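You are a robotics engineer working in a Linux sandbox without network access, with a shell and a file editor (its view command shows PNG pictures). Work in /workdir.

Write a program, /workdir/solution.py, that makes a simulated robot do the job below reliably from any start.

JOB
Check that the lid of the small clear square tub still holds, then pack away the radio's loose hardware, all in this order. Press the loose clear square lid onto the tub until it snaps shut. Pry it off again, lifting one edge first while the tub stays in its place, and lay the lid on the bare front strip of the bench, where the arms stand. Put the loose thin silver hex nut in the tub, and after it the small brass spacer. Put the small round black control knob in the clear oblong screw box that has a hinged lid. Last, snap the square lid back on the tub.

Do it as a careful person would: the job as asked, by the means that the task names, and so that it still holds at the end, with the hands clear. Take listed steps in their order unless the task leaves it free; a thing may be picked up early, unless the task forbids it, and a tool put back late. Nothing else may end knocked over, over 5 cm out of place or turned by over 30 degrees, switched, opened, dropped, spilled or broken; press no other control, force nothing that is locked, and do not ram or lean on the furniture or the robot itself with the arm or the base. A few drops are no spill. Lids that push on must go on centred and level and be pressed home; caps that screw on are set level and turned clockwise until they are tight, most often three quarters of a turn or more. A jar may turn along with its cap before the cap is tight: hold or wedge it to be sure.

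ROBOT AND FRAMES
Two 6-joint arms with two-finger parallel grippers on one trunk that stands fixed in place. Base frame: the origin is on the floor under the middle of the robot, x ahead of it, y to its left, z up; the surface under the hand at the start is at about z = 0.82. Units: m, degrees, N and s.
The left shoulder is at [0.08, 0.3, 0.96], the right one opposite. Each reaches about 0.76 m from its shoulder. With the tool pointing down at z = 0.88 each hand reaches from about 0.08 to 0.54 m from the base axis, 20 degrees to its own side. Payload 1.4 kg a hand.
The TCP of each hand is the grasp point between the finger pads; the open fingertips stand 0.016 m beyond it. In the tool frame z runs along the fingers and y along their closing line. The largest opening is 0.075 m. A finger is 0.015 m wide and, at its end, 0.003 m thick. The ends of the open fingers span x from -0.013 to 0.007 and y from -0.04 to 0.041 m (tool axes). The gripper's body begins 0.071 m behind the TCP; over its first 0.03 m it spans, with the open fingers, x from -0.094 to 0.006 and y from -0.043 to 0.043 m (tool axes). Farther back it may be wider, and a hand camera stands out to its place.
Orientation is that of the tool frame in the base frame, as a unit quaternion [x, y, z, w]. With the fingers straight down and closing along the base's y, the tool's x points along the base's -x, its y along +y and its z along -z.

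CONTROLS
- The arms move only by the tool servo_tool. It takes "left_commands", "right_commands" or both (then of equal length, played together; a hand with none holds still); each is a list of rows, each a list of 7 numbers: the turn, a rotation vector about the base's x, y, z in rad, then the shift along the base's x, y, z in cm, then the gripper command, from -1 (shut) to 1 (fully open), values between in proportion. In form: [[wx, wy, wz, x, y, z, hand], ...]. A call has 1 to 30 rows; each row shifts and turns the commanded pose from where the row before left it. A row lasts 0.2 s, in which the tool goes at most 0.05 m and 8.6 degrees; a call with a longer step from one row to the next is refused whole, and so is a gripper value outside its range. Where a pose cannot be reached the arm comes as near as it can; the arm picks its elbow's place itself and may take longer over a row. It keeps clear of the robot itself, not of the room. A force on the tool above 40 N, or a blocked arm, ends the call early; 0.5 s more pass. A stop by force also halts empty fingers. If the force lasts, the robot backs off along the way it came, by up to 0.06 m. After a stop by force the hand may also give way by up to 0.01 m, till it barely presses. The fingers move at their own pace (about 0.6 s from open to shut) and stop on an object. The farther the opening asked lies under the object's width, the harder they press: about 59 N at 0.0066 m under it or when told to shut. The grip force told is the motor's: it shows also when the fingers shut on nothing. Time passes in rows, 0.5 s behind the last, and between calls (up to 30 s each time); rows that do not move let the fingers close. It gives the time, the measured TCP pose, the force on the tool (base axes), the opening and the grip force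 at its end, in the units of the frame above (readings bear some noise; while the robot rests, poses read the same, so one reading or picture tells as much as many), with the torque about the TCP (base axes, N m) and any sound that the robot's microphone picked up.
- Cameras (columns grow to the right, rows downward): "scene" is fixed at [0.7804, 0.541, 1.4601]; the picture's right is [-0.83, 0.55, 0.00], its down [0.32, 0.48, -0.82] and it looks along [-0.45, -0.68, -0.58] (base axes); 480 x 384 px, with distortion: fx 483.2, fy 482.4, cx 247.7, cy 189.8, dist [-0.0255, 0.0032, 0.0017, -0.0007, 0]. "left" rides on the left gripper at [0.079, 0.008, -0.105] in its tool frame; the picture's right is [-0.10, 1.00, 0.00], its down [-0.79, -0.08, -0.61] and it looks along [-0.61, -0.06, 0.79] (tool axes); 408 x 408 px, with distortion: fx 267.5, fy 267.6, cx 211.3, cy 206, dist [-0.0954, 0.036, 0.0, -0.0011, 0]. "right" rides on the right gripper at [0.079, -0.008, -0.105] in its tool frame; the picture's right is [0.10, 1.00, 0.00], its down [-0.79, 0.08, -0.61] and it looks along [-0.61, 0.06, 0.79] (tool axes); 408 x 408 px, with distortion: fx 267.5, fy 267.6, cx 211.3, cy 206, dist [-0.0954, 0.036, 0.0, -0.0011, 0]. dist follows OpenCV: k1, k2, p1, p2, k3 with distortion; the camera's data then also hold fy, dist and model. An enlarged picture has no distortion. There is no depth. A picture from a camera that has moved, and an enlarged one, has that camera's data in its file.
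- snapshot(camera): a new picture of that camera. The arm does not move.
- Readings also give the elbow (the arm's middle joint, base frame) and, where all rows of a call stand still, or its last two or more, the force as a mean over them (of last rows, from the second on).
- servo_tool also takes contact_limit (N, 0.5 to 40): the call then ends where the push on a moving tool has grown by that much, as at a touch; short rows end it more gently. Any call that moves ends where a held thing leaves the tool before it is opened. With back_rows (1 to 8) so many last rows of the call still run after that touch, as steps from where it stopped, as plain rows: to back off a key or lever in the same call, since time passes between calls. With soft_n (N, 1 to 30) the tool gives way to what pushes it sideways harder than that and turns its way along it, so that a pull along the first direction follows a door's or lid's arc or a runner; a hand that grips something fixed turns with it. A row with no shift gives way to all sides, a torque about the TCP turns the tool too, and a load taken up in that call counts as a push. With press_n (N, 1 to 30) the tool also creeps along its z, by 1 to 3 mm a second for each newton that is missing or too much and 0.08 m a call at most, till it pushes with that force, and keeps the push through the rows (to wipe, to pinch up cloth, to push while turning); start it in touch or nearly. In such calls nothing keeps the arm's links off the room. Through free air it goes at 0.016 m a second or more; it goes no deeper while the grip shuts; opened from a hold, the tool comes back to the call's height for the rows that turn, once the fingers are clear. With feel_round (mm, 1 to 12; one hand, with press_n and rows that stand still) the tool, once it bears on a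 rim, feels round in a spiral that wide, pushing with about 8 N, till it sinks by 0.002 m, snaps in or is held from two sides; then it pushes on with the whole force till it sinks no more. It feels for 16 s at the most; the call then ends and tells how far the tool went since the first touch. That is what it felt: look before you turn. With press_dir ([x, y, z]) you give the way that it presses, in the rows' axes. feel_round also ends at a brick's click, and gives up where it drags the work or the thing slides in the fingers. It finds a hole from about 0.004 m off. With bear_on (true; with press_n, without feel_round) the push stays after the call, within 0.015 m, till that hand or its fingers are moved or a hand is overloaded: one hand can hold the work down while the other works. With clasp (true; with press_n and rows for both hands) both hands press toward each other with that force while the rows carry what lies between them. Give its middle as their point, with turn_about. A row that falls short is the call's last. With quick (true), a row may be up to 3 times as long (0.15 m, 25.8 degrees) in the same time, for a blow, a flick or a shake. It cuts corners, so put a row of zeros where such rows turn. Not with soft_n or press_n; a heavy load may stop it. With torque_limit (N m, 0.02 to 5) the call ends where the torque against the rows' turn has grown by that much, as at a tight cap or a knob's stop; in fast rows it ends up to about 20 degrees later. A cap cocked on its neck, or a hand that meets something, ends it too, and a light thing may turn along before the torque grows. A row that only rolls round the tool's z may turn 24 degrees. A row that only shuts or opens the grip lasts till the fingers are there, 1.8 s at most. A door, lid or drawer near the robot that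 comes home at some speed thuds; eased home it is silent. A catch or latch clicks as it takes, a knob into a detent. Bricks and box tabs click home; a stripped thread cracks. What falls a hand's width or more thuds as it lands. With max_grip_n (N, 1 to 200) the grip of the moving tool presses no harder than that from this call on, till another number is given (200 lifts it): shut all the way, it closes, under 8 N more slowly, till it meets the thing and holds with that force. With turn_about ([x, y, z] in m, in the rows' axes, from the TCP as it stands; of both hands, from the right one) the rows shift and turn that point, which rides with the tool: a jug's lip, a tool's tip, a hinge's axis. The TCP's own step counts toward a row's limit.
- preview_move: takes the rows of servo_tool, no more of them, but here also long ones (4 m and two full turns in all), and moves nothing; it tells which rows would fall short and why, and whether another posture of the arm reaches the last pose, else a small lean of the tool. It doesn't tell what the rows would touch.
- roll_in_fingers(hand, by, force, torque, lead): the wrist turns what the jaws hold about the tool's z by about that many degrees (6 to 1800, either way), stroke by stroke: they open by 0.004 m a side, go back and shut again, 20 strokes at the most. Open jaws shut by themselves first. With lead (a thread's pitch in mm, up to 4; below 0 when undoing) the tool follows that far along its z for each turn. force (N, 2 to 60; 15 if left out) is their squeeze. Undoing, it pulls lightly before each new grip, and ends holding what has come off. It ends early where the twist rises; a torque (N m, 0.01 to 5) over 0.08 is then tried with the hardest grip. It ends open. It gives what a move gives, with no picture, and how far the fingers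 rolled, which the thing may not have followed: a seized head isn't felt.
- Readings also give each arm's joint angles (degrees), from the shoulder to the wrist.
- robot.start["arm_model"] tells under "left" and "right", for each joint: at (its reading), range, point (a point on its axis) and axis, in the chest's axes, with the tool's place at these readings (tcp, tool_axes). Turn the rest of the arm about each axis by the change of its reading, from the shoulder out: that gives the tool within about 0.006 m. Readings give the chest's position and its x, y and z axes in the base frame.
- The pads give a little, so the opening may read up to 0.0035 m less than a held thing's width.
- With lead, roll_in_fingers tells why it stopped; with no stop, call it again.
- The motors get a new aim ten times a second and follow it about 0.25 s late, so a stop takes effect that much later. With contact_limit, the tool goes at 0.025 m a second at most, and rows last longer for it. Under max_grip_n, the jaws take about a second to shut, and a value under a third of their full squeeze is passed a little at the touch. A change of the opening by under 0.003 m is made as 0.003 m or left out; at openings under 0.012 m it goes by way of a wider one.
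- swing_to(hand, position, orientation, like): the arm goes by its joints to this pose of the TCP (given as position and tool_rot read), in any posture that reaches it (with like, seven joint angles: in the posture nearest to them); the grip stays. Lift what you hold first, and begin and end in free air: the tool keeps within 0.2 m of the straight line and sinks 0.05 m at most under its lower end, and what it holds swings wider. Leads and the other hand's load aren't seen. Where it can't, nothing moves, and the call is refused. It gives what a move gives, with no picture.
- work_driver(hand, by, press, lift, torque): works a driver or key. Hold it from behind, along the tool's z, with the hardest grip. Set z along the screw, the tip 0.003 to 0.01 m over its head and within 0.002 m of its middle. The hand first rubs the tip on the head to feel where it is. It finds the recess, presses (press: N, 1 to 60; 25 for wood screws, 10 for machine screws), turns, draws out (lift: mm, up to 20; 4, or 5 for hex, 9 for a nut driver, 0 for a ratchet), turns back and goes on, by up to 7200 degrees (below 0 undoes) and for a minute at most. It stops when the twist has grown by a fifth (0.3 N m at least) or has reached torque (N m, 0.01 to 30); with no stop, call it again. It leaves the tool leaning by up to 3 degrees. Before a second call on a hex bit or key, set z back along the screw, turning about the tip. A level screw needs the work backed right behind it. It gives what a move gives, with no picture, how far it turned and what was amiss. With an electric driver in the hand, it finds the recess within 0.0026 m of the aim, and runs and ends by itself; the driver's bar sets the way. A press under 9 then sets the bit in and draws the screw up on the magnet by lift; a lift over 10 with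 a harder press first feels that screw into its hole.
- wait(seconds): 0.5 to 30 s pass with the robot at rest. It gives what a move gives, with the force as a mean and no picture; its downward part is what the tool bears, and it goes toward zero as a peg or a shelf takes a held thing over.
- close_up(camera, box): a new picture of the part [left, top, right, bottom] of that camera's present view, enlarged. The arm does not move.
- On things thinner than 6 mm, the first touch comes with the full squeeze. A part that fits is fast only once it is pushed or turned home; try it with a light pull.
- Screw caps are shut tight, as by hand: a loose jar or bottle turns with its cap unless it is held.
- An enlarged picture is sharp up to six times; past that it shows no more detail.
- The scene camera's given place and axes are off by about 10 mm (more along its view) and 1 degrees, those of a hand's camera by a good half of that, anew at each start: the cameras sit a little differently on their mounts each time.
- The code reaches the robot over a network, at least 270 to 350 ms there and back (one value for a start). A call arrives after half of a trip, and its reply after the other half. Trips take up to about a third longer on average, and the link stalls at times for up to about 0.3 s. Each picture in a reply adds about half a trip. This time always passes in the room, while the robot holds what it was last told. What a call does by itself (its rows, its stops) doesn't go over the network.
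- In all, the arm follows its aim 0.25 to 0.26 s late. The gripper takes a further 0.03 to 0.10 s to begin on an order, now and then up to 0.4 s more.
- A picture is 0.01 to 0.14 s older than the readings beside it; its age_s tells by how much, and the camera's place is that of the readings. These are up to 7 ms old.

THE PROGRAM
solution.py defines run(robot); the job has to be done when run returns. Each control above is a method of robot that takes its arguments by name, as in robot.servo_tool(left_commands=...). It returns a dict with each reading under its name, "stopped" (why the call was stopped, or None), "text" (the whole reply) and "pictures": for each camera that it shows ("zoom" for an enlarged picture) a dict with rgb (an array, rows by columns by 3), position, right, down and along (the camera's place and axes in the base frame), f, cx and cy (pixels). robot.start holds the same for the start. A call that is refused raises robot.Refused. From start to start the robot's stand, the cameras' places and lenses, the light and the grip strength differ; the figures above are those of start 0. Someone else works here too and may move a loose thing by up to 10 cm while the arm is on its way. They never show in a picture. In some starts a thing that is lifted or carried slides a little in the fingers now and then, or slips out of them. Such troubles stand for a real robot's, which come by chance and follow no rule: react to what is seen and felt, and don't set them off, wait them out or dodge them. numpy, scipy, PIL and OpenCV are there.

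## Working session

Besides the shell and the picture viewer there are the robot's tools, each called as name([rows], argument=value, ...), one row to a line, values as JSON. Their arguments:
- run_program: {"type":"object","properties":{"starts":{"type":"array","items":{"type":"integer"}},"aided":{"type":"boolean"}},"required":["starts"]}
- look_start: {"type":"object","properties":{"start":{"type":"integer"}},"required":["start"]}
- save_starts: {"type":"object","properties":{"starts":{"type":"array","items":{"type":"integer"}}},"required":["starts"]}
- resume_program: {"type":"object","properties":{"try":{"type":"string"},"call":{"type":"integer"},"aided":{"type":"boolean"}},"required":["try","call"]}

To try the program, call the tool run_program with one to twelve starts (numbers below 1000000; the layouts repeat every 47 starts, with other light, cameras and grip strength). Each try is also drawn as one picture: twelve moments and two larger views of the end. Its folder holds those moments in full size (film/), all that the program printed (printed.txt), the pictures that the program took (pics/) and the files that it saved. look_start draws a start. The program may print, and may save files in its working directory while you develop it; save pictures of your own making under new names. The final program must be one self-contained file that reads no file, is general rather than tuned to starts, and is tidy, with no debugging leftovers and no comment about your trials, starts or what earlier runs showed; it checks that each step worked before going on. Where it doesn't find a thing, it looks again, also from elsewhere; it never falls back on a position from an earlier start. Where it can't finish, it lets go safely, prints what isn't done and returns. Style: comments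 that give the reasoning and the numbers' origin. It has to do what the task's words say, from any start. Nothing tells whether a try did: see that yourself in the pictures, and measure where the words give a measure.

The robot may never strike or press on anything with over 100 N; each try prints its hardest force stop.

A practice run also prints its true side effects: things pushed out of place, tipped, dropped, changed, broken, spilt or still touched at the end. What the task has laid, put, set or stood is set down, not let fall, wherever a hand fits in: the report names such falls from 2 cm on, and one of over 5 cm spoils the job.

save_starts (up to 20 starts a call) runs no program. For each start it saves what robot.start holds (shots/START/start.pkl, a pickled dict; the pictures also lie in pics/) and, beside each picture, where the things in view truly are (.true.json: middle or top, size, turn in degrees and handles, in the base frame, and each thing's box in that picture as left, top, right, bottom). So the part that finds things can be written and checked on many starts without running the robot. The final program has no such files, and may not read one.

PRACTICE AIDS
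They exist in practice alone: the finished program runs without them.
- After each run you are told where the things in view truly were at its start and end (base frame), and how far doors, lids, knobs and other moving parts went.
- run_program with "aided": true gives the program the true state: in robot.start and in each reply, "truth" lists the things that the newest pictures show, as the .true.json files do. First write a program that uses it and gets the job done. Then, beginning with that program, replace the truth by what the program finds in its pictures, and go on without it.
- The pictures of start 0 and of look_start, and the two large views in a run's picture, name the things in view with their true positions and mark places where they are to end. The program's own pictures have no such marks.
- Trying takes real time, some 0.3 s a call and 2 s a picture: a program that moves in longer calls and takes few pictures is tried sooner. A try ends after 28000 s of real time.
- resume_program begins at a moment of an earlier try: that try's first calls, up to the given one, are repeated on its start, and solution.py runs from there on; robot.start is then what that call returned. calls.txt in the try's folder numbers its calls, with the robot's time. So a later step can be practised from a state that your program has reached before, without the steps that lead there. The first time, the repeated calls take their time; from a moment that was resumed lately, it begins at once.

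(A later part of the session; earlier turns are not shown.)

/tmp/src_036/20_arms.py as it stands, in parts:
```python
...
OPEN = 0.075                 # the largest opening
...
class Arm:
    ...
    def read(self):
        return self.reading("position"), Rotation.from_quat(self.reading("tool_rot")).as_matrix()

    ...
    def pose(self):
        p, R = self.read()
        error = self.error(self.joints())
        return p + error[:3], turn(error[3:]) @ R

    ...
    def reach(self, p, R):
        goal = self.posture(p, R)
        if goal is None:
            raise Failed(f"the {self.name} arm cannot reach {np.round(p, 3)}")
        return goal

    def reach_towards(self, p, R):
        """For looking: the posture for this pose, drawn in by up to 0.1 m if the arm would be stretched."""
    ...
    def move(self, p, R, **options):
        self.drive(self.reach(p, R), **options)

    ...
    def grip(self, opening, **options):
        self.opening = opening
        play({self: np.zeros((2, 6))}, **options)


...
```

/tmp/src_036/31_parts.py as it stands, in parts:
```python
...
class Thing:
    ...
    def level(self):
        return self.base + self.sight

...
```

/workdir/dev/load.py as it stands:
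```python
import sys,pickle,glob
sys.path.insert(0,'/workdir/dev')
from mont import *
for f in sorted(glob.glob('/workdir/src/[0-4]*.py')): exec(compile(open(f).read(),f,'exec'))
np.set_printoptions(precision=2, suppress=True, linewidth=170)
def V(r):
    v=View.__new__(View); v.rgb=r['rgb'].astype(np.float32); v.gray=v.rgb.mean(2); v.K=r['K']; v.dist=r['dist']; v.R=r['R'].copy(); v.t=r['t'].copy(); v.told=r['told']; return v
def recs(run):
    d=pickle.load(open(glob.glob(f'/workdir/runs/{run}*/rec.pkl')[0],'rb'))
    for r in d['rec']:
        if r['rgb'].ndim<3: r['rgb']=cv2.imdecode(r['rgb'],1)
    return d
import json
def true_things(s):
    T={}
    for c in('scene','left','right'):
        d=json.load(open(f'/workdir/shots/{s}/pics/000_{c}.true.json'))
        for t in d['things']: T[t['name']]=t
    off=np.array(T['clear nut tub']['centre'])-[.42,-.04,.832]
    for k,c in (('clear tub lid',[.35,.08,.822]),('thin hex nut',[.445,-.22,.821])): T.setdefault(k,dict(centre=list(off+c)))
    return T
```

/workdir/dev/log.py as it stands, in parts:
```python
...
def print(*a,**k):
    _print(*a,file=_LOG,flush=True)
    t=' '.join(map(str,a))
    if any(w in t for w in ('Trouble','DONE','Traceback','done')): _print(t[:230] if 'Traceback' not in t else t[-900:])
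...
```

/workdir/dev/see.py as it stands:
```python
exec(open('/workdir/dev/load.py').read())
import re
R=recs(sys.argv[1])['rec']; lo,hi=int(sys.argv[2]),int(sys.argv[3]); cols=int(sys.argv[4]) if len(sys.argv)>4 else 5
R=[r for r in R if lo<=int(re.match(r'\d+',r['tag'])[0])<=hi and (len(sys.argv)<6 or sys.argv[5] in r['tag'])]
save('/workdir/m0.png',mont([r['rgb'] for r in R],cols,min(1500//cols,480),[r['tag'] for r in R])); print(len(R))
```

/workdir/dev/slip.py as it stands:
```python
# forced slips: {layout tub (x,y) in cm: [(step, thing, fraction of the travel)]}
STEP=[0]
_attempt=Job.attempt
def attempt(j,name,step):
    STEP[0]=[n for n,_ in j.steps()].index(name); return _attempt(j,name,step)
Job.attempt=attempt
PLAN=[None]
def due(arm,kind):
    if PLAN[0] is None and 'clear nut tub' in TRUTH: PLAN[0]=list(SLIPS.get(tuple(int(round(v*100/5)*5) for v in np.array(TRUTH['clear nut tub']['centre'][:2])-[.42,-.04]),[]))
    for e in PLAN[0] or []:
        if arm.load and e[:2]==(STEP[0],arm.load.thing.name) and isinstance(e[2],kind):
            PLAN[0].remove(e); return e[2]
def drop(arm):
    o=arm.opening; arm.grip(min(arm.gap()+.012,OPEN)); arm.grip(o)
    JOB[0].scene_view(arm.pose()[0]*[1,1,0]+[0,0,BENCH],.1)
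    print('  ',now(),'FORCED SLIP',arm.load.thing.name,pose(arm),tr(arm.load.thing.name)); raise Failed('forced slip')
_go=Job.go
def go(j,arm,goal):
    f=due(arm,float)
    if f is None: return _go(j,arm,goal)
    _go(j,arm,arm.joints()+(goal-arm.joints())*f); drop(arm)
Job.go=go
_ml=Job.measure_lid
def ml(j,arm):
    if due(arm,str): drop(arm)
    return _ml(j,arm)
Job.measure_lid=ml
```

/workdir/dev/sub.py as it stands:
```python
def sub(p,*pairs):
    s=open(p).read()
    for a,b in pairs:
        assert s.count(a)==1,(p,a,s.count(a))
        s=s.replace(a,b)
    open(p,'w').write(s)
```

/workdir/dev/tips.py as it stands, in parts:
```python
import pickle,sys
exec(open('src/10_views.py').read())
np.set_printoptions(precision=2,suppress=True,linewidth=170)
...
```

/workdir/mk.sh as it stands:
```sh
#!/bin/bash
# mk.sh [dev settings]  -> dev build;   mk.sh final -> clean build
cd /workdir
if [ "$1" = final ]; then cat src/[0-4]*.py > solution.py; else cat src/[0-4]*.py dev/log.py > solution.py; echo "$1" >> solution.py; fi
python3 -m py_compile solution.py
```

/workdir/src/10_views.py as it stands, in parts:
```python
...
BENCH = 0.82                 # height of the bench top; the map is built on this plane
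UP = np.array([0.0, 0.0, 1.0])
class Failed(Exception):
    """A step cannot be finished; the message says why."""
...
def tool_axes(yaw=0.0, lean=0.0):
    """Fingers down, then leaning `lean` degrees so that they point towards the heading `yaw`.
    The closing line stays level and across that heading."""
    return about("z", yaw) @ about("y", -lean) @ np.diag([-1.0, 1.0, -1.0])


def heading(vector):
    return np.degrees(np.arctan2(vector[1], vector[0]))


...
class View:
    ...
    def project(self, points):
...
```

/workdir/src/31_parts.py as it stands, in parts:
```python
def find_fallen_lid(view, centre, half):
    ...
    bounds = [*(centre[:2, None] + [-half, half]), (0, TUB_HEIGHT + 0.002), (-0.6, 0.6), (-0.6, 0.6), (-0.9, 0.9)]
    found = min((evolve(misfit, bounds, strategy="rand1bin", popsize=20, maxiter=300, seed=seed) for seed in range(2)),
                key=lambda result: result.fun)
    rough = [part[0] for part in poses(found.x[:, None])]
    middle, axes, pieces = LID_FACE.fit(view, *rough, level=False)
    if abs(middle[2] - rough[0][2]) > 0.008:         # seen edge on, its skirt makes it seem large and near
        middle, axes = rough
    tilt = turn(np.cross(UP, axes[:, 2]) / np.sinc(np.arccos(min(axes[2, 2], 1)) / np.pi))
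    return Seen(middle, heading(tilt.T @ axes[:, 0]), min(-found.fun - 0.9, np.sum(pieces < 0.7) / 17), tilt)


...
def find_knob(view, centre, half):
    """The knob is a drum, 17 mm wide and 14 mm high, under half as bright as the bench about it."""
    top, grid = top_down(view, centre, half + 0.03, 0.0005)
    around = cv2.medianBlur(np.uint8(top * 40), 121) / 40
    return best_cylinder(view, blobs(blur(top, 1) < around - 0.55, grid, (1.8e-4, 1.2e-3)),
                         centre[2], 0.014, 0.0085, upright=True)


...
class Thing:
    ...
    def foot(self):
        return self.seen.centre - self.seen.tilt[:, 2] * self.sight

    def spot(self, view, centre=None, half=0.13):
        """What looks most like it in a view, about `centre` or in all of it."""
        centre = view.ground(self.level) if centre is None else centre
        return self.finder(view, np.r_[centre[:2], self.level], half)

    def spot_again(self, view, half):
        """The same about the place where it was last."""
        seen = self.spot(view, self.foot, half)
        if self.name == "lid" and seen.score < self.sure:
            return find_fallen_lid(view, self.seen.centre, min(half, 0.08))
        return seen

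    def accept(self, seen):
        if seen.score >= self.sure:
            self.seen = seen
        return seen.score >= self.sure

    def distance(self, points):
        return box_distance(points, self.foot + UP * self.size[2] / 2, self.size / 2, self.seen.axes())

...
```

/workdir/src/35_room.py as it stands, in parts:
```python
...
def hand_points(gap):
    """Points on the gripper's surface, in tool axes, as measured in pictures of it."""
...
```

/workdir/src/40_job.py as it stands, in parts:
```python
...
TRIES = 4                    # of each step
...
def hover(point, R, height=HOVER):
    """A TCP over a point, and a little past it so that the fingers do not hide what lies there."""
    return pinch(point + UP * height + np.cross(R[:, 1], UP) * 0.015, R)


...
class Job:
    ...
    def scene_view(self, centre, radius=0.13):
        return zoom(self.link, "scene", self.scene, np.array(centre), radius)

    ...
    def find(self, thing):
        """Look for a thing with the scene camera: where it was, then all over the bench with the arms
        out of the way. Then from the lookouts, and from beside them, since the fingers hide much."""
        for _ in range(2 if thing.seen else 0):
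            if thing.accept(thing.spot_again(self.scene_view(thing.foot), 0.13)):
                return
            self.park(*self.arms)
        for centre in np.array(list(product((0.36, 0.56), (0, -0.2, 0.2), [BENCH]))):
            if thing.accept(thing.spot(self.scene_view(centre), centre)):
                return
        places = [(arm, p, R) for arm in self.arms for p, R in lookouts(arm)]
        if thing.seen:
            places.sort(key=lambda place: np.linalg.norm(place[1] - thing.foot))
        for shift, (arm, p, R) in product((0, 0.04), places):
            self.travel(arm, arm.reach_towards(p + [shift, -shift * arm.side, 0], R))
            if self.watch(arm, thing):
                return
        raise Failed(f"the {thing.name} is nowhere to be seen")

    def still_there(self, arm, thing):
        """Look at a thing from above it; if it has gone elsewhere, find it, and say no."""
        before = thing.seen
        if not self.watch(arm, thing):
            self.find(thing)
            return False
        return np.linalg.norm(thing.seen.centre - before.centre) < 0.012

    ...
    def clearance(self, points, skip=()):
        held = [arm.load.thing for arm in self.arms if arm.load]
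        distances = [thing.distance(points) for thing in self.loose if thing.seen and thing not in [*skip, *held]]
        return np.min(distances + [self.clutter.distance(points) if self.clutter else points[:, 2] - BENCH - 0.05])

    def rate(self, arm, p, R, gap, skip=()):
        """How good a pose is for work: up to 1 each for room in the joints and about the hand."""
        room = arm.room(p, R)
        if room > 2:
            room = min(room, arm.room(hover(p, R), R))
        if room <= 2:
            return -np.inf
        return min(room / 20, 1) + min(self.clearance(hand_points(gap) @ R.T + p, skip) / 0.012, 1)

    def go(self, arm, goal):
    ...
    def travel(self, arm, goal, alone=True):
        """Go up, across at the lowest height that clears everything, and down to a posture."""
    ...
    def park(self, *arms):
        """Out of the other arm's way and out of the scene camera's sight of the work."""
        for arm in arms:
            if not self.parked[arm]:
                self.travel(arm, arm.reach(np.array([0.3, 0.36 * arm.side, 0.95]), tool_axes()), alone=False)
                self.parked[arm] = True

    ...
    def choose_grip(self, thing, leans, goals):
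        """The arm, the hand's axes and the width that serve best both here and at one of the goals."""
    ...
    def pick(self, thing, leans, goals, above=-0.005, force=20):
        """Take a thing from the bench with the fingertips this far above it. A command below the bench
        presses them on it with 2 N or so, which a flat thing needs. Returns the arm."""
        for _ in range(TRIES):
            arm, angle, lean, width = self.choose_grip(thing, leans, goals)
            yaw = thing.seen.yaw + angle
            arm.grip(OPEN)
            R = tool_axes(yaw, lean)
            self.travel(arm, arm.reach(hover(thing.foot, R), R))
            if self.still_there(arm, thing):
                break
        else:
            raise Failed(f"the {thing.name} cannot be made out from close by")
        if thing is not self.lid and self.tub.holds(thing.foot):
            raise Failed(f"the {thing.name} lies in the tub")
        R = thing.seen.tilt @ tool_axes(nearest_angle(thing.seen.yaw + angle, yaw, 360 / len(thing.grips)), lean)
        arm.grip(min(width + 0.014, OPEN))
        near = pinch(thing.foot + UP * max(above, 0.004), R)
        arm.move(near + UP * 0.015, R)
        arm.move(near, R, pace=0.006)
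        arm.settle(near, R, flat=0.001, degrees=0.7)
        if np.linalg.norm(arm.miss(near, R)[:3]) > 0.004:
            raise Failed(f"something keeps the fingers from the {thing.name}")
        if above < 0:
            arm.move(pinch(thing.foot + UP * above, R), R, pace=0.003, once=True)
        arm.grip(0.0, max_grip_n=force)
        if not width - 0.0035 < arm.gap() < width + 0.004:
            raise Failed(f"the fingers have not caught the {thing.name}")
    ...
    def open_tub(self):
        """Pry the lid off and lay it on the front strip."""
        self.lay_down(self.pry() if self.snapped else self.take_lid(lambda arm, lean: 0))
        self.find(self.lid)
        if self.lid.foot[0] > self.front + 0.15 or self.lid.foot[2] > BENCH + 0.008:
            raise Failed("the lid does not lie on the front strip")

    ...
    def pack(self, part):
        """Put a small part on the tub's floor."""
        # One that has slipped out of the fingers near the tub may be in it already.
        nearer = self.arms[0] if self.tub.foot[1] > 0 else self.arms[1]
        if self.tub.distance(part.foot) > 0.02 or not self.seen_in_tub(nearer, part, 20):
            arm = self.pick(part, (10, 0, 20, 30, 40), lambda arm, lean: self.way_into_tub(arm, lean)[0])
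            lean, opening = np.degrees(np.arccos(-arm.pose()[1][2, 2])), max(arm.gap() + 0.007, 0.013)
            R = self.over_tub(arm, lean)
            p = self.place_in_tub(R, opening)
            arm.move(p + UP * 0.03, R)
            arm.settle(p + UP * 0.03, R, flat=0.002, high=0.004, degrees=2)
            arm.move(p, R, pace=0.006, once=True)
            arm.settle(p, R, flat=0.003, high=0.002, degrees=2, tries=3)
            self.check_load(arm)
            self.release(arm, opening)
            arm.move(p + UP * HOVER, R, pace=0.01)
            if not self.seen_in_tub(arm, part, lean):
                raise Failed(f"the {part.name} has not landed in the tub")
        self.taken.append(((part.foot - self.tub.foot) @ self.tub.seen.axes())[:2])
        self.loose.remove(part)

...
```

```bash
cd /workdir && sed -i 's|min(-found.fun - 0.9, np.sum(pieces < 0.7) / 17)|min(-found.fun - 1, np.sum(pieces < 0.7) / 19)|' src/31_parts.py && ./mk.sh "$(cat dev/slip.py)
PEEK=False
SLIPS={(-5,-5):[(1,'lid',1.0),(4,'spacer',.5),(5,'knob',.15),(6,'lid',.65)],
 (0,-5):[(2,'lid',.5),(3,'nut',.9),(5,'knob',.3),(6,'lid',.8)],
 (0,5):[(1,'lid','m'),(2,'lid',.15),(4,'spacer',.85),(6,'lid',.55)],
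 (5,0):[(1,'lid',.7),(3,'nut',.75),(5,'knob',.1),(6,'lid',.9)]}"
```

```text
(no output)
```

run_program(starts=[25,26,27,28], aided=true)

```text
start 25: the program ran to its end; ended at 644 s after 323 calls; force stops 0; side effects: none; picture: runs/038_start25/film.png
truly, at the start (base frame, m): clear nut tub middle [0.37, -0.09, 0.832], turned -90.0 degrees; thin hex nut middle [0.395, -0.27, 0.821], turned -90.0 degrees; brass spacer middle [0.415, 0.03, 0.823], turned -90.0 degrees; spare control knob middle [0.49, 0.09, 0.827], turned -90.0 degrees; clear screw box middle [0.673, -0.064, 0.834], turned -72.0 degrees; black AA cell middle [0.505, 0.36, 0.829], turned 2.0 degrees; purple AA cell middle [0.505, 0.38, 0.829], turned 0.0 degrees; orange AA cell middle [0.505, 0.4, 0.829], turned -2.0 degrees; tester's sliding jaw middle [0.534, 0.236, 0.842], slid to -0.0 (shut 0.0, open 0.006); blue cell tray middle [0.505, 0.41, 0.827], turned -90.0 degrees; cell tester middle [0.549, 0.27, 0.833], turned -90.0 degrees; red AA cell middle [0.505, 0.42, 0.829], turned 2.0 degrees; battery pack middle [0.555, -0.257, 0.829], turned -89.0 degrees; back cover middle [0.56, -0.266, 0.824], turned -89.0 degrees; blue AA cell middle [0.505, 0.44, 0.829], turned 0.0 degrees; white battery wire middle [0.532, -0.184, 0.842]
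truly, at the end (base frame, m): clear nut tub middle [0.373, -0.101, 0.832], turned -95.0 degrees; thin hex nut middle [0.36, -0.104, 0.822], turned -121.0 degrees; brass spacer middle [0.378, -0.115, 0.824], turned -95.0 degrees; spare control knob middle [0.69, -0.066, 0.83], turned -92.0 degrees; clear screw box middle [0.673, -0.064, 0.834], turned -72.0 degrees; black AA cell middle [0.505, 0.36, 0.829], turned 2.0 degrees; purple AA cell middle [0.505, 0.38, 0.829], turned 0.0 degrees; orange AA cell middle [0.505, 0.4, 0.829], turned -2.0 degrees; red AA cell middle [0.505, 0.42, 0.829], turned 2.0 degrees; blue cell tray middle [0.505, 0.41, 0.827], turned -90.0 degrees; blue AA cell middle [0.505, 0.44, 0.829], turned 0.0 degrees; green AA cell middle [0.505, 0.46, 0.829], turned -2.0 degrees; tester's sliding jaw middle [0.534, 0.236, 0.842], slid to -0.0 (shut 0.0, open 0.006); cell tester middle [0.549, 0.27, 0.833], turned -90.0 degrees; clear tub lid middle [0.373, -0.101, 0.843], turned -5.0 degrees; battery pack middle [0.555, -0.257, 0.829], turned -89.0 degrees
truly, parts that move: tester's sliding jaw slides from 0 (shut) to 6 (open) mm: -0 at the start, -0 to -0 on the way, -0 at the end; clear screw box lid turns from 0 (shut) to 175 (open) degrees: 95 at the start, 95 to 95 on the way, 95 at the end
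Trouble while trying to snap the lid on the tub: forced slip.
Trouble while trying to put the spacer in the tub: forced slip.
Trouble while trying to put the knob in the screw box: forced slip.
Trouble while trying to snap the lid back on the tub: forced slip.
#323 643s ALL DONE real 856

start 26: the program ran to its end; ended at 652 s after 311 calls; force stops 0; side effects: none; picture: runs/038_start26/film.png
truly, at the start (base frame, m): clear nut tub middle [0.42, -0.09, 0.832], turned -90.0 degrees; thin hex nut middle [0.445, -0.27, 0.821], turned -90.0 degrees; brass spacer middle [0.465, 0.03, 0.823], turned -90.0 degrees; spare control knob middle [0.54, 0.09, 0.827], turned -90.0 degrees; clear screw box middle [0.723, -0.064, 0.834], turned -72.0 degrees; black AA cell middle [0.555, 0.36, 0.829], turned 2.0 degrees; blue cell tray middle [0.555, 0.41, 0.827], turned -90.0 degrees; tester's sliding jaw middle [0.584, 0.236, 0.842], slid to -0.0 (shut 0.0, open 0.006); cell tester middle [0.599, 0.27, 0.833], turned -90.0 degrees; battery pack middle [0.605, -0.257, 0.829], turned -89.0 degrees; back cover middle [0.61, -0.266, 0.824], turned -89.0 degrees; green AA cell middle [0.555, 0.46, 0.829], turned -2.0 degrees; clear tub lid middle [0.35, 0.03, 0.822], turned -90.0 degrees; precision screwdriver middle [0.685, -0.366, 0.825], turned -131.0 degrees; open radio middle [0.61, -0.094, 0.845], turned -90.0 degrees; small hex driver middle [0.693, -0.422, 0.826], turned -154.0 degrees
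truly, at the end (base frame, m): clear nut tub middle [0.422, -0.089, 0.832], turned -93.0 degrees; thin hex nut middle [0.428, -0.105, 0.822], turned 45.0 degrees; brass spacer middle [0.417, -0.081, 0.824], turned -94.0 degrees; spare control knob middle [0.661, 0.029, 0.827], turned -111.0 degrees; clear screw box middle [0.723, -0.064, 0.834], turned -72.0 degrees; clear tub lid middle [0.338, -0.202, 0.822], turned -94.0 degrees; battery pack middle [0.605, -0.257, 0.829], turned -89.0 degrees; back cover middle [0.61, -0.266, 0.824], turned -89.0 degrees; green filter board middle [0.6, -0.58, 0.826], turned -82.0 degrees; precision screwdriver middle [0.685, -0.366, 0.825], turned -131.0 degrees; small hex driver middle [0.693, -0.422, 0.826], turned -154.0 degrees; open radio middle [0.61, -0.094, 0.845], turned -90.0 degrees; steel dish middle [0.55, -0.685, 0.834], turned -90.0 degrees; silicone work mat middle [0.668, -0.158, 0.822], turned -87.0 degrees; silver hex key middle [0.703, -0.207, 0.822], turned 71.0 degrees; dark hex key middle [0.704, -0.23, 0.822], turned -122.0 degrees
truly, parts that move: tester's sliding jaw slides from 0 (shut) to 6 (open) mm: -0 at the start, -0 to -0 on the way, -0 at the end; clear screw box lid turns from 0 (shut) to 175 (open) degrees: 95 at the start, 95 to 95 on the way, 95 at the end; scale's tare key slides from 0 (shut) to 2 (open) mm: -0 at the start, -0 to -0 on the way, -0 at the end
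Trouble while trying to pry the lid off and lay it on the front strip: forced slip.
Trouble while trying to put the nut in the tub: forced slip.
Trouble while trying to put the knob in the screw box: forced slip.
Trouble while trying to put the knob in the screw box: the knob cannot be made out from close by.
Trouble while trying to put the knob in the screw box: the knob cannot be made out from close by.
Trouble while trying to put the knob in the screw box: the knob cannot be made out from close by.
#311 652s NOT DONE real 863

start 27: the program ran to its end; ended at 673 s after 368 calls; force stops 0; side effects: none; picture: runs/038_start27/film.png
truly, at the start (base frame, m): clear nut tub middle [0.42, 0.01, 0.832], turned -90.0 degrees; thin hex nut middle [0.445, -0.17, 0.821], turned -90.0 degrees; brass spacer middle [0.465, 0.13, 0.823], turned -90.0 degrees; spare control knob middle [0.54, 0.19, 0.827], turned -90.0 degrees; clear screw box middle [0.723, 0.036, 0.834], turned -72.0 degrees; clear tub lid middle [0.35, 0.13, 0.822], turned -90.0 degrees; tester's sliding jaw middle [0.584, 0.336, 0.842], slid to -0.0 (shut 0.0, open 0.006); cell tester middle [0.599, 0.37, 0.833], turned -90.0 degrees; black AA cell middle [0.555, 0.46, 0.829], turned 2.0 degrees; purple AA cell middle [0.555, 0.48, 0.829], turned 0.0 degrees; orange AA cell middle [0.555, 0.5, 0.829], turned -2.0 degrees; battery pack middle [0.605, -0.157, 0.829], turned -89.0 degrees; back cover middle [0.61, -0.166, 0.824], turned -89.0 degrees; blue cell tray middle [0.555, 0.51, 0.827], turned -90.0 degrees; red AA cell middle [0.555, 0.52, 0.829], turned 2.0 degrees; green filter board middle [0.6, -0.48, 0.826], turned -82.0 degrees
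truly, at the end (base frame, m): clear nut tub middle [0.423, 0.004, 0.832], turned -89.0 degrees; thin hex nut middle [0.415, 0.001, 0.822], turned -117.0 degrees; brass spacer middle [0.434, 0.012, 0.824], turned -115.0 degrees; spare control knob middle [0.747, 0.015, 0.832], turned 154.0 degrees; clear screw box middle [0.723, 0.036, 0.834], turned -72.0 degrees; black AA cell middle [0.555, 0.46, 0.829], turned 2.0 degrees; tester's sliding jaw middle [0.584, 0.336, 0.842], slid to -0.0 (shut 0.0, open 0.006); purple AA cell middle [0.555, 0.48, 0.829], turned 0.0 degrees; orange AA cell middle [0.555, 0.5, 0.829], turned -2.0 degrees; blue cell tray middle [0.555, 0.51, 0.827], turned -90.0 degrees; cell tester middle [0.599, 0.37, 0.833], turned -90.0 degrees; red AA cell middle [0.555, 0.52, 0.829], turned 2.0 degrees; blue AA cell middle [0.555, 0.54, 0.829], turned 0.0 degrees; green AA cell middle [0.555, 0.56, 0.829], turned -2.0 degrees; green filter board middle [0.6, -0.48, 0.826], turned -82.0 degrees; steel dish middle [0.55, -0.585, 0.834], turned -90.0 degrees
truly, parts that move: tester's sliding jaw slides from 0 (shut) to 6 (open) mm: -0 at the start, -0 to -0 on the way, -0 at the end; clear screw box lid turns from 0 (shut) to 175 (open) degrees: 95 at the start, 95 to 95 on the way, 95 at the end
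Trouble while trying to snap the lid on the tub: forced slip.
Trouble while trying to pry the lid off and lay it on the front strip: forced slip.
Trouble while trying to pry the lid off and lay it on the front strip: the lid does not lie on the front strip.
Trouble while trying to pry the lid off and lay it on the front strip: the lid does not lie on the front strip.
Trouble while trying to put the spacer in the tub: forced slip.
Trouble while trying to snap the lid back on the tub: forced slip.
#368 673s ALL DONE real 888

start 28: the program ran to its end; ended at 223 s after 110 calls; force stops 0; side effects: none; picture: runs/038_start28/film.png
truly, at the start (base frame, m): clear nut tub middle [0.47, -0.04, 0.832], turned -90.0 degrees; thin hex nut middle [0.495, -0.22, 0.821], turned -90.0 degrees; brass spacer middle [0.515, 0.08, 0.823], turned -90.0 degrees; spare control knob middle [0.59, 0.14, 0.827], turned -90.0 degrees; clear screw box middle [0.773, -0.014, 0.834], turned -72.0 degrees; clear tub lid middle [0.4, 0.08, 0.822], turned -90.0 degrees; tester's sliding jaw middle [0.634, 0.286, 0.842], slid to -0.0 (shut 0.0, open 0.006); black AA cell middle [0.605, 0.41, 0.829], turned 2.0 degrees; purple AA cell middle [0.605, 0.43, 0.829], turned 0.0 degrees; cell tester middle [0.649, 0.32, 0.833], turned -90.0 degrees; orange AA cell middle [0.605, 0.45, 0.829], turned -2.0 degrees; blue cell tray middle [0.605, 0.46, 0.827], turned -90.0 degrees; red AA cell middle [0.605, 0.47, 0.829], turned 2.0 degrees; battery pack middle [0.655, -0.207, 0.829], turned -89.0 degrees; back cover middle [0.66, -0.216, 0.824], turned -89.0 degrees; blue AA cell middle [0.605, 0.49, 0.829], turned 0.0 degrees
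truly, at the end (base frame, m): clear nut tub middle [0.47, -0.04, 0.832], turned -90.0 degrees; thin hex nut middle [0.495, -0.22, 0.821], turned -90.0 degrees; brass spacer middle [0.515, 0.08, 0.823], turned -90.0 degrees; spare control knob middle [0.59, 0.14, 0.827], turned -90.0 degrees; clear screw box middle [0.773, -0.014, 0.834], turned -72.0 degrees; black AA cell middle [0.605, 0.41, 0.829], turned 2.0 degrees; purple AA cell middle [0.605, 0.43, 0.829], turned 0.0 degrees; orange AA cell middle [0.605, 0.45, 0.829], turned -2.0 degrees; blue cell tray middle [0.605, 0.46, 0.827], turned -90.0 degrees; red AA cell middle [0.605, 0.47, 0.829], turned 2.0 degrees; blue AA cell middle [0.605, 0.49, 0.829], turned 0.0 degrees; tester's sliding jaw middle [0.634, 0.286, 0.842], slid to -0.0 (shut 0.0, open 0.006); green AA cell middle [0.605, 0.51, 0.829], turned -2.0 degrees; cell tester middle [0.649, 0.32, 0.833], turned -90.0 degrees; clear tub lid middle [0.465, 0.002, 0.837], turned -80.0 degrees; battery pack middle [0.655, -0.207, 0.829], turned -89.0 degrees
truly, parts that move: tester's sliding jaw slides from 0 (shut) to 6 (open) mm: -0 at the start, -0 to -0 on the way, -0 at the end
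Trouble while trying to snap the lid on the tub: forced slip.
Trouble while trying to snap the lid on the tub: something keeps the fingers from the lid.
Trouble while trying to snap the lid on the tub: something keeps the fingers from the lid.
Trouble while trying to snap the lid on the tub: something keeps the fingers from the lid.
#110 223s NOT DONE real 311
```

```bash
cd /workdir && echo == 28; grep -A14 "FORCED" runs/038_start28/log.txt | cut -c1-180; echo == 27; awk '/STEP 2/,/STEP 3/' runs/038_start27/log.txt | grep -A40 FORCED | grep -E "FORCED|see lid|grip|Trouble|lid in" | cut -c1-180 | head -24; echo == 26; awk '/STEP 5/,0' runs/038_start26/log.txt | grep -A12 FORCED | cut -c1-180
```

```text
== 28
   #59 128s FORCED SLIP lid r [459.1  -3.  882. ] h-0 l25 tip45.0 [true [465.   2. 837.] y-80.0 t28 z[0.82, 0.855]]
Trouble while trying to snap the lid on the tub: forced slip.
   #60 129s grip 12 gap 12.2 r [459.   -2.9 882.1] h-0 l25 tip45.1 F [ 1.8  1.9 -0.5]
   #63 137s grip plan lid right (90, 25, 0.063)
   #66 144s move r 2 [162.9 370.8 -70.2] miss [ 0.  -1.4  0.4] F [-4.1 -2.   1.5]
   #66 144s at r [462.6   7.1 882.4] h91 l25 tip45.4 miss [ 0.  -1.4  0.4] [-0.1  0.1  0.6]
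   #68 144s see lid ok 0.89 [465.2  -0.6 841.4] y9.6 rise0.0 [true [465.   2. 837.] y-80.0 t28 z[0.82, 0.855]]
   #68 144s grip plan lid left (270, 35, 0.063)
   #71 156s at l [470.1 -12.3 899.1] h-81 l35 tip62.6 miss [ 3.1 -0.9  0.3] [-0.4 -0.4 -0.3]
   #73 156s see lid ok 1.00 [464.5   5.2 838.7] y9.8 rise0.0 [true [465.   2. 837.] y-80.0 t28 z[0.82, 0.855]]
   #76 163s move l 1 [ -4.2  -0.9 -14.2] miss [ 3.  -0.2 11.9] F [0.7 1.6 8.6]
   #77 164s settle l False [ 4.4 -0.3 11.3] [-0.4 -0.2  1.3]
Trouble while trying to snap the lid on the tub: something keeps the fingers from the lid.
   #79 167s move l 2 [-0.4  0.2 43.8] miss [0.3 0.  0.1] F [ 3.9 -0.5 -1.5]
   #82 174s grip plan lid left (270, 35, 0.063)
== 27
   #149 275s FORCED SLIP lid l [406.5  56.2 885.2] h-91 l46 tip50.2 [true [406.  44. 838.] y-81.0 t31 z[0.82, 0.856]]
Trouble while trying to pry the lid off and lay it on the front strip: forced slip.
   #150 276s grip 12 gap 12.0 l [406.5  56.2 885.2] h-91 l46 tip50.2 F [ 1.2 -2.  -0.3]
   #153 284s grip plan lid left (270, 25, 0.063)
   #157 290s see lid ok 0.84 [409.7  44.5 839.4] y11.5 rise0.0 [true [406.  44. 838.] y-81.0 t31 z[0.82, 0.856]]
   #157 290s grip plan lid left (0, 25, 0.063)
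   #162 299s see lid ok 0.97 [408.3  42.9 842.2] y9.4 rise0.0 [true [406.  44. 838.] y-81.0 t31 z[0.82, 0.856]]
   #169 312s grip 0 gap 62.1 l [403.7  47.1 851.2] h10 l37 tip16.4 F [-2.2  1.1  3.1]
   #177 324s see lid ok 1.00 [353.3 100.4 840. ] y5.6 rise0.0 [true [337. 122. 822.] y-82.0 t0 z[0.82, 0.824]]
Trouble while trying to pry the lid off and lay it on the front strip: the lid does not lie on the front strip.
   #180 331s grip plan lid left (0, 25, 0.063)
   #184 336s see lid NO 0.74 [332.2 115.  838.2] y9.5 rise0.0 [true [337. 122. 822.] y-82.0 t0 z[0.82, 0.824]]
   #184 336s see lid ok 0.97 [341.  120.7 824.5] y8.1 rise-0.5 [true [337. 122. 822.] y-82.0 t0 z[0.82, 0.824]]
   #184 336s grip plan lid left (0, 25, 0.063)
   #188 342s see lid ok 1.00 [341.2 121.1 824.5] y7.9 rise-0.2 [true [337. 122. 822.] y-82.0 t0 z[0.82, 0.824]]
   #197 356s grip 0 gap 62.1 l [338.9 121.6 836.8] h8 l25 tip-0.3 F [-1.  -0.2  6.5]
   #205 367s see lid ok 1.00 [349.5 106.4 835.7] y4.2 rise0.0 [true [335. 121. 822.] y-82.0 t0 z[0.82, 0.824]]
Trouble while trying to pry the lid off and lay it on the front strip: the lid does not lie on the front strip.
   #208 375s grip plan lid left (0, 25, 0.063)
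   #212 380s see lid ok 1.00 [340.  120.2 824.5] y7.9 rise0.0 [true [335. 121. 822.] y-82.0 t0 z[0.82, 0.824]]
   #212 380s grip plan lid left (0, 25, 0.063)
   #216 384s see lid ok 1.00 [339.7 120.3 824.5] y7.9 rise-0.3 [true [335. 121. 822.] y-82.0 t0 z[0.82, 0.824]]
   #221 393s grip 0 gap 62.1 l [335.9 120.3 836.8] h8 l25 tip-0.2 F [-1.  -0.4  8.3]
   #229 404s see lid ok 1.00 [346.9 111.5 830. ] y6.5 rise0.0 [true [337. 121. 822.] y-82.0 t0 z[0.82, 0.824]]
== 26
   #211 405s FORCED SLIP knob l [584.6  50.7 888.7] h-21 l38 tip52.4 [true [661.  29. 827.] y-111.0 t1 z[0.82, 0.834]]
Trouble while trying to put the knob in the screw box: forced slip.
   #212 407s grip 12 gap 12.0 l [584.6  50.5 888.7] h-21 l38 tip52.4 F [-5.4  2.6 -0.7]
   #215 415s drop plan left [ 2.  0. 13.] ('fall 27', array([709.9, -49.7, 853.8]), array([ 28.4,  71.3,  41.4,  -0.5,  78.6, -45.5]))
   #215 415s drop plan right [ 2.  0. 13.] ('fall 15', array([720.3, -44.4, 844.6]), array([ 22.8,  68. ,  42.1,  11.5, 103.1,  37.5]))
   #215 415s grip plan knob right (40, 45, 0.017)
   #217 435s at r [599.7  51.2 884.1] h18 l46 tip48.6 miss [1.4 1.1 3.5] [ 0.4 -0.5 -0. ]
   #218 435s NOT LOCATED r [599.7  51.2 884.1] h18 l46 tip48.6
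   #219 435s see knob NO 0.00 [0. 0. 0.] y0.0 rise0.0 [true [661.  29. 827.] y-111.0 t1 z[0.82, 0.834]]
   #219 435s see knob ok 0.79 [650.7  27.6 827. ] y0.0 rise0.0 [true [661.  29. 827.] y-111.0 t1 z[0.82, 0.834]]
   #219 435s grip plan knob left (340, 45, 0.017)
   #222 450s at l [656.3  26.1 881.4] h-20 l45 tip45.8 miss [-0.6  0.7  0.8] [0.1 0.1 0. ]
   #223 450s NOT LOCATED l [656.3  26.1 881.4] h-20 l45 tip45.8
```

```bash
cd /workdir && awk '/STEP 5/,0' runs/038_start26/log.txt | grep -A44 FORCED | tail -32 | grep -E "see|at |FIND|Trouble" | cut -c1-130 | head -24; python3 dev/see.py 038_start26 211 232 5
```

```text
   #224 450s see knob NO 0.54 [665.8  23.9 827. ] y0.0 rise0.0 [true [661.  29. 827.] y-111.0 t1 z[0.82, 0.834]]
   #224 450s see knob NO 0.60 [649.   27.5 827. ] y0.0 rise0.0 [true [661.  29. 827.] y-111.0 t1 z[0.82, 0.834]]
   #224 450s FIND knob
   #225 450s see knob NO 0.69 [656.9  28.9 827. ] y0.0 rise0.0 [true [661.  29. 827.] y-111.0 t1 z[0.82, 0.834]]
   #227 456s see knob ok 0.82 [653.7  29.1 827. ] y0.0 rise0.0 [true [661.  29. 827.] y-111.0 t1 z[0.82, 0.834]]
   #229 464s at l [660.6  25.9 876.5] h-20 l45 tip41.0 miss [ 0.9 -1.  -4. ] [ 0.   0.3 -0.1]
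   #231 464s see knob NO 0.63 [671.8  19.9 827. ] y0.0 rise0.0 [true [661.  29. 827.] y-111.0 t1 z[0.82, 0.834]]
   #231 464s see knob NO 0.31 [740.9  26.2 827. ] y0.0 rise0.0 [true [661.  29. 827.] y-111.0 t1 z[0.82, 0.834]]
   #231 464s FIND knob
   #232 464s see knob NO 0.64 [658.3  34.6 827. ] y0.0 rise0.0 [true [661.  29. 827.] y-111.0 t1 z[0.82, 0.834]]
   #234 471s see knob ok 0.81 [653.8  28.9 827. ] y0.0 rise0.0 [true [661.  29. 827.] y-111.0 t1 z[0.82, 0.834]]
   #237 481s at l [661.1  28.2 878.6] h-20 l45 tip43.1 miss [ 1.2  1.5 -1.9] [0.1 0.1 0.1]
   #239 481s see knob NO 0.73 [660.   26.8 827. ] y0.0 rise0.0 [true [661.  29. 827.] y-111.0 t1 z[0.82, 0.834]]
   #239 481s see knob NO 0.48 [647.4  28.7 827. ] y0.0 rise0.0 [true [661.  29. 827.] y-111.0 t1 z[0.82, 0.834]]
   #239 481s FIND knob
   #240 481s see knob NO 0.65 [658.8  30.7 827. ] y0.0 rise0.0 [true [661.  29. 827.] y-111.0 t1 z[0.82, 0.834]]
   #242 488s see knob ok 0.92 [654.3  29.2 827. ] y0.0 rise0.0 [true [661.  29. 827.] y-111.0 t1 z[0.82, 0.834]]
Trouble while trying to put the knob in the screw box: the knob cannot be made out from close by.
   #246 511s at l [665.9  22.8 887.9] h-20 l47 tip52.6 miss [ 5.4 -4.2  7.4] [-0.8 -1.4 -0.2]
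   #248 511s see knob NO 0.51 [669.3  22.1 827. ] y0.0 rise0.0 [true [661.  29. 827.] y-111.0 t1 z[0.82, 0.834]]
   #248 511s see knob NO 0.38 [ 757.1 -118.8  827. ] y0.0 rise0.0 [true [661.  29. 827.] y-111.0 t1 z[0.82, 0.834]]
   #248 511s FIND knob
10
```

View /workdir/m0.png

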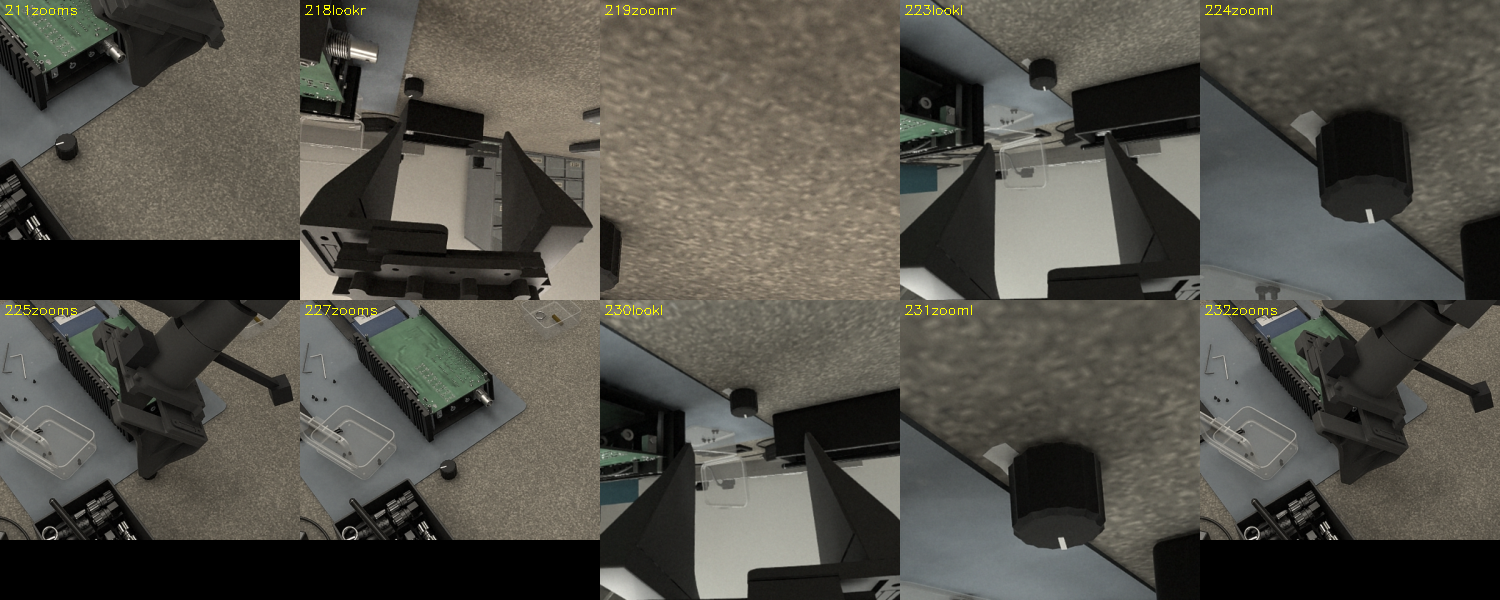

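```bash
cd /workdir && python3 - <<'E'
exec(open('dev/sub.py').read())
sub('src/31_parts.py',
('''    around = cv2.medianBlur(np.uint8(top * 40), 121) / 40
''','''    top[cv2.erode(top, np.ones((3, 3))) < np.log(6)] = np.percentile(top, 90)        # outside the picture
    around = cv2.medianBlur(np.uint8(top * 40), 121) / 40
'''))
sub('src/40_job.py',
("""        for _ in range(2 if thing.seen else 0):
            if thing.accept(thing.spot_again(self.scene_view(thing.foot), 0.13)):
                return
            self.park(*self.arms)
""","""        if thing.seen and thing.accept(thing.spot(self.scene_view(thing.foot), thing.foot)):
            return
        self.park(*self.arms)
        if thing.seen and thing.accept(thing.spot_again(self.scene_view(thing.foot), 0.13)):
            return
"""),
("self.lid.foot[2] > BENCH + 0.008","self.tub.distance(self.lid.foot) < 0.035"),
("""        return min(room / 20, 1) + min(self.clearance(hand_points(gap) @ R.T + p, skip) / 0.012, 1)
""","""        free = self.clearance(hand_points(gap) @ R.T + p, skip)
        # Leaning by over 50 degrees, the hand's camera comes down to the fingertips' level.
        return min(room / 20, 1) + min(free / 0.012, 1) - max(lean_of(R) - 50, 0) / 5
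"""),
("""        for _ in range(TRIES):
            arm, angle, lean, width = self.choose_grip(thing, leans, goals)
            yaw = thing.seen.yaw + angle
            arm.grip(OPEN)
            R = tool_axes(yaw, lean)
            self.travel(arm, arm.reach(hover(thing.foot, R), R))
            if self.still_there(arm, thing):
                break
        else:
            raise Failed(f"the {thing.name} cannot be made out from close by")
""","""        for number in range(TRIES):
            arm, angle, lean, width = self.choose_grip(thing, leans, goals)
            yaw = thing.seen.yaw + angle
            arm.grip(OPEN)
            R = tool_axes(yaw, min(lean, 30))        # leaning more, the camera would look along the bench
            self.travel(arm, arm.reach_towards(hover(thing.foot, R), R))
            # What the hand's camera cannot make out is at last taken where the scene camera shows it.
            if number == TRIES - 1 or self.still_there(arm, thing):
                break
"""),
("""        arm.move(near + UP * 0.015, R)
""","""        self.travel(arm, arm.reach(near + UP * 0.02, R))
"""),
("lean, opening = np.degrees(np.arccos(-arm.pose()[1][2, 2])), max(","lean, opening = lean_of(arm.pose()[1]), max("))
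sub('src/10_views.py',
('''def heading(vector):''','''def lean_of(R):
    return np.degrees(np.arccos(min(-R[2, 2], 1)))


def heading(vector):'''))
E
python3 - <<'E'
exec(open('/workdir/dev/load.py').read())
for run in ('038_start26','036_start20','036_start23','036_start21'):
  out=[]
  for r in recs(run)['rec']:
    T=r['truth'].get('spare control knob')
    if not T or T['centre'][2]>.828: continue
    v=V(r); c=np.array(T['centre']); uv=v.project(c)
    if not(20<uv[0]<v.gray.shape[1]-20 and 20<uv[1]<v.gray.shape[0]-20) or 'zoom' not in r['tag']: continue
    s=find_knob(v,np.r_[c[:2],BENCH+.007],.015); out.append(f"{r['tag']} {s.score:.2f} {np.linalg.norm(s.centre-c)*1e3:.0f}")
  print(run,'; '.join(out))
E
```

```text
038_start26 42zooms 0.94 6; 202zooml 0.90 7; 211zooms 0.79 8; 224zooml 0.45 5; 225zooms 0.69 4; 227zooms 0.82 7; 231zooml 0.53 12; 232zooms 0.65 6; 234zooms 0.80 7; 239zooml 0.46 5; 240zooms 0.66 3; 242zooms 0.92 7; 248zooml 0.45 8; 249zooms 0.58 5; 252zooms 0.92 7; 257zooml 0.43 4; 258zooms 0.57 4; 260zooms 0.94 7; 264zooml 0.42 7; 265zooms 0.63 3; 267zooms 0.93 7; 271zooml 0.52 14; 272zooms 0.62 3; 275zooms 0.94 7; 282zooml 0.43 9; 283zooms 0.64 3; 285zooms 0.92 7; 289zooml 0.43 36; 290zooms 0.63 12; 293zooms 0.94 7; 297zooml 0.46 8; 298zooms 0.63 3; 300zooms 0.93 7; 304zooml 0.41 34; 305zooms 0.60 3; 307zooms 0.92 7
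036_start20 40zooms 0.93 15; 43zooms 0.92 1; 186zooml 0.88 0
036_start23 41zooms 0.94 5; 190zooml 0.88 5
036_start21 38zooms 0.00 992; 39zooms 0.94 2; 178zoomr 0.84 3
```

```bash
cd /workdir && ./mk.sh "$(cat dev/slip.py)
PEEK=False
SLIPS={(0,0):[(1,'lid',.85),(2,'lid',.3),(4,'spacer',.7),(5,'knob',.2),(6,'lid',.7)],
 (0,-5):[(3,'nut',.8),(5,'knob',.3),(6,'lid',.8)],
 (0,5):[(2,'lid',.15),(3,'nut',1.0),(5,'knob',.35),(6,'lid',.75)],
 (5,0):[(1,'lid',.7),(3,'nut',.75),(5,'knob',.1),(6,'lid',.9)]}"
```

```text
(no output)
```

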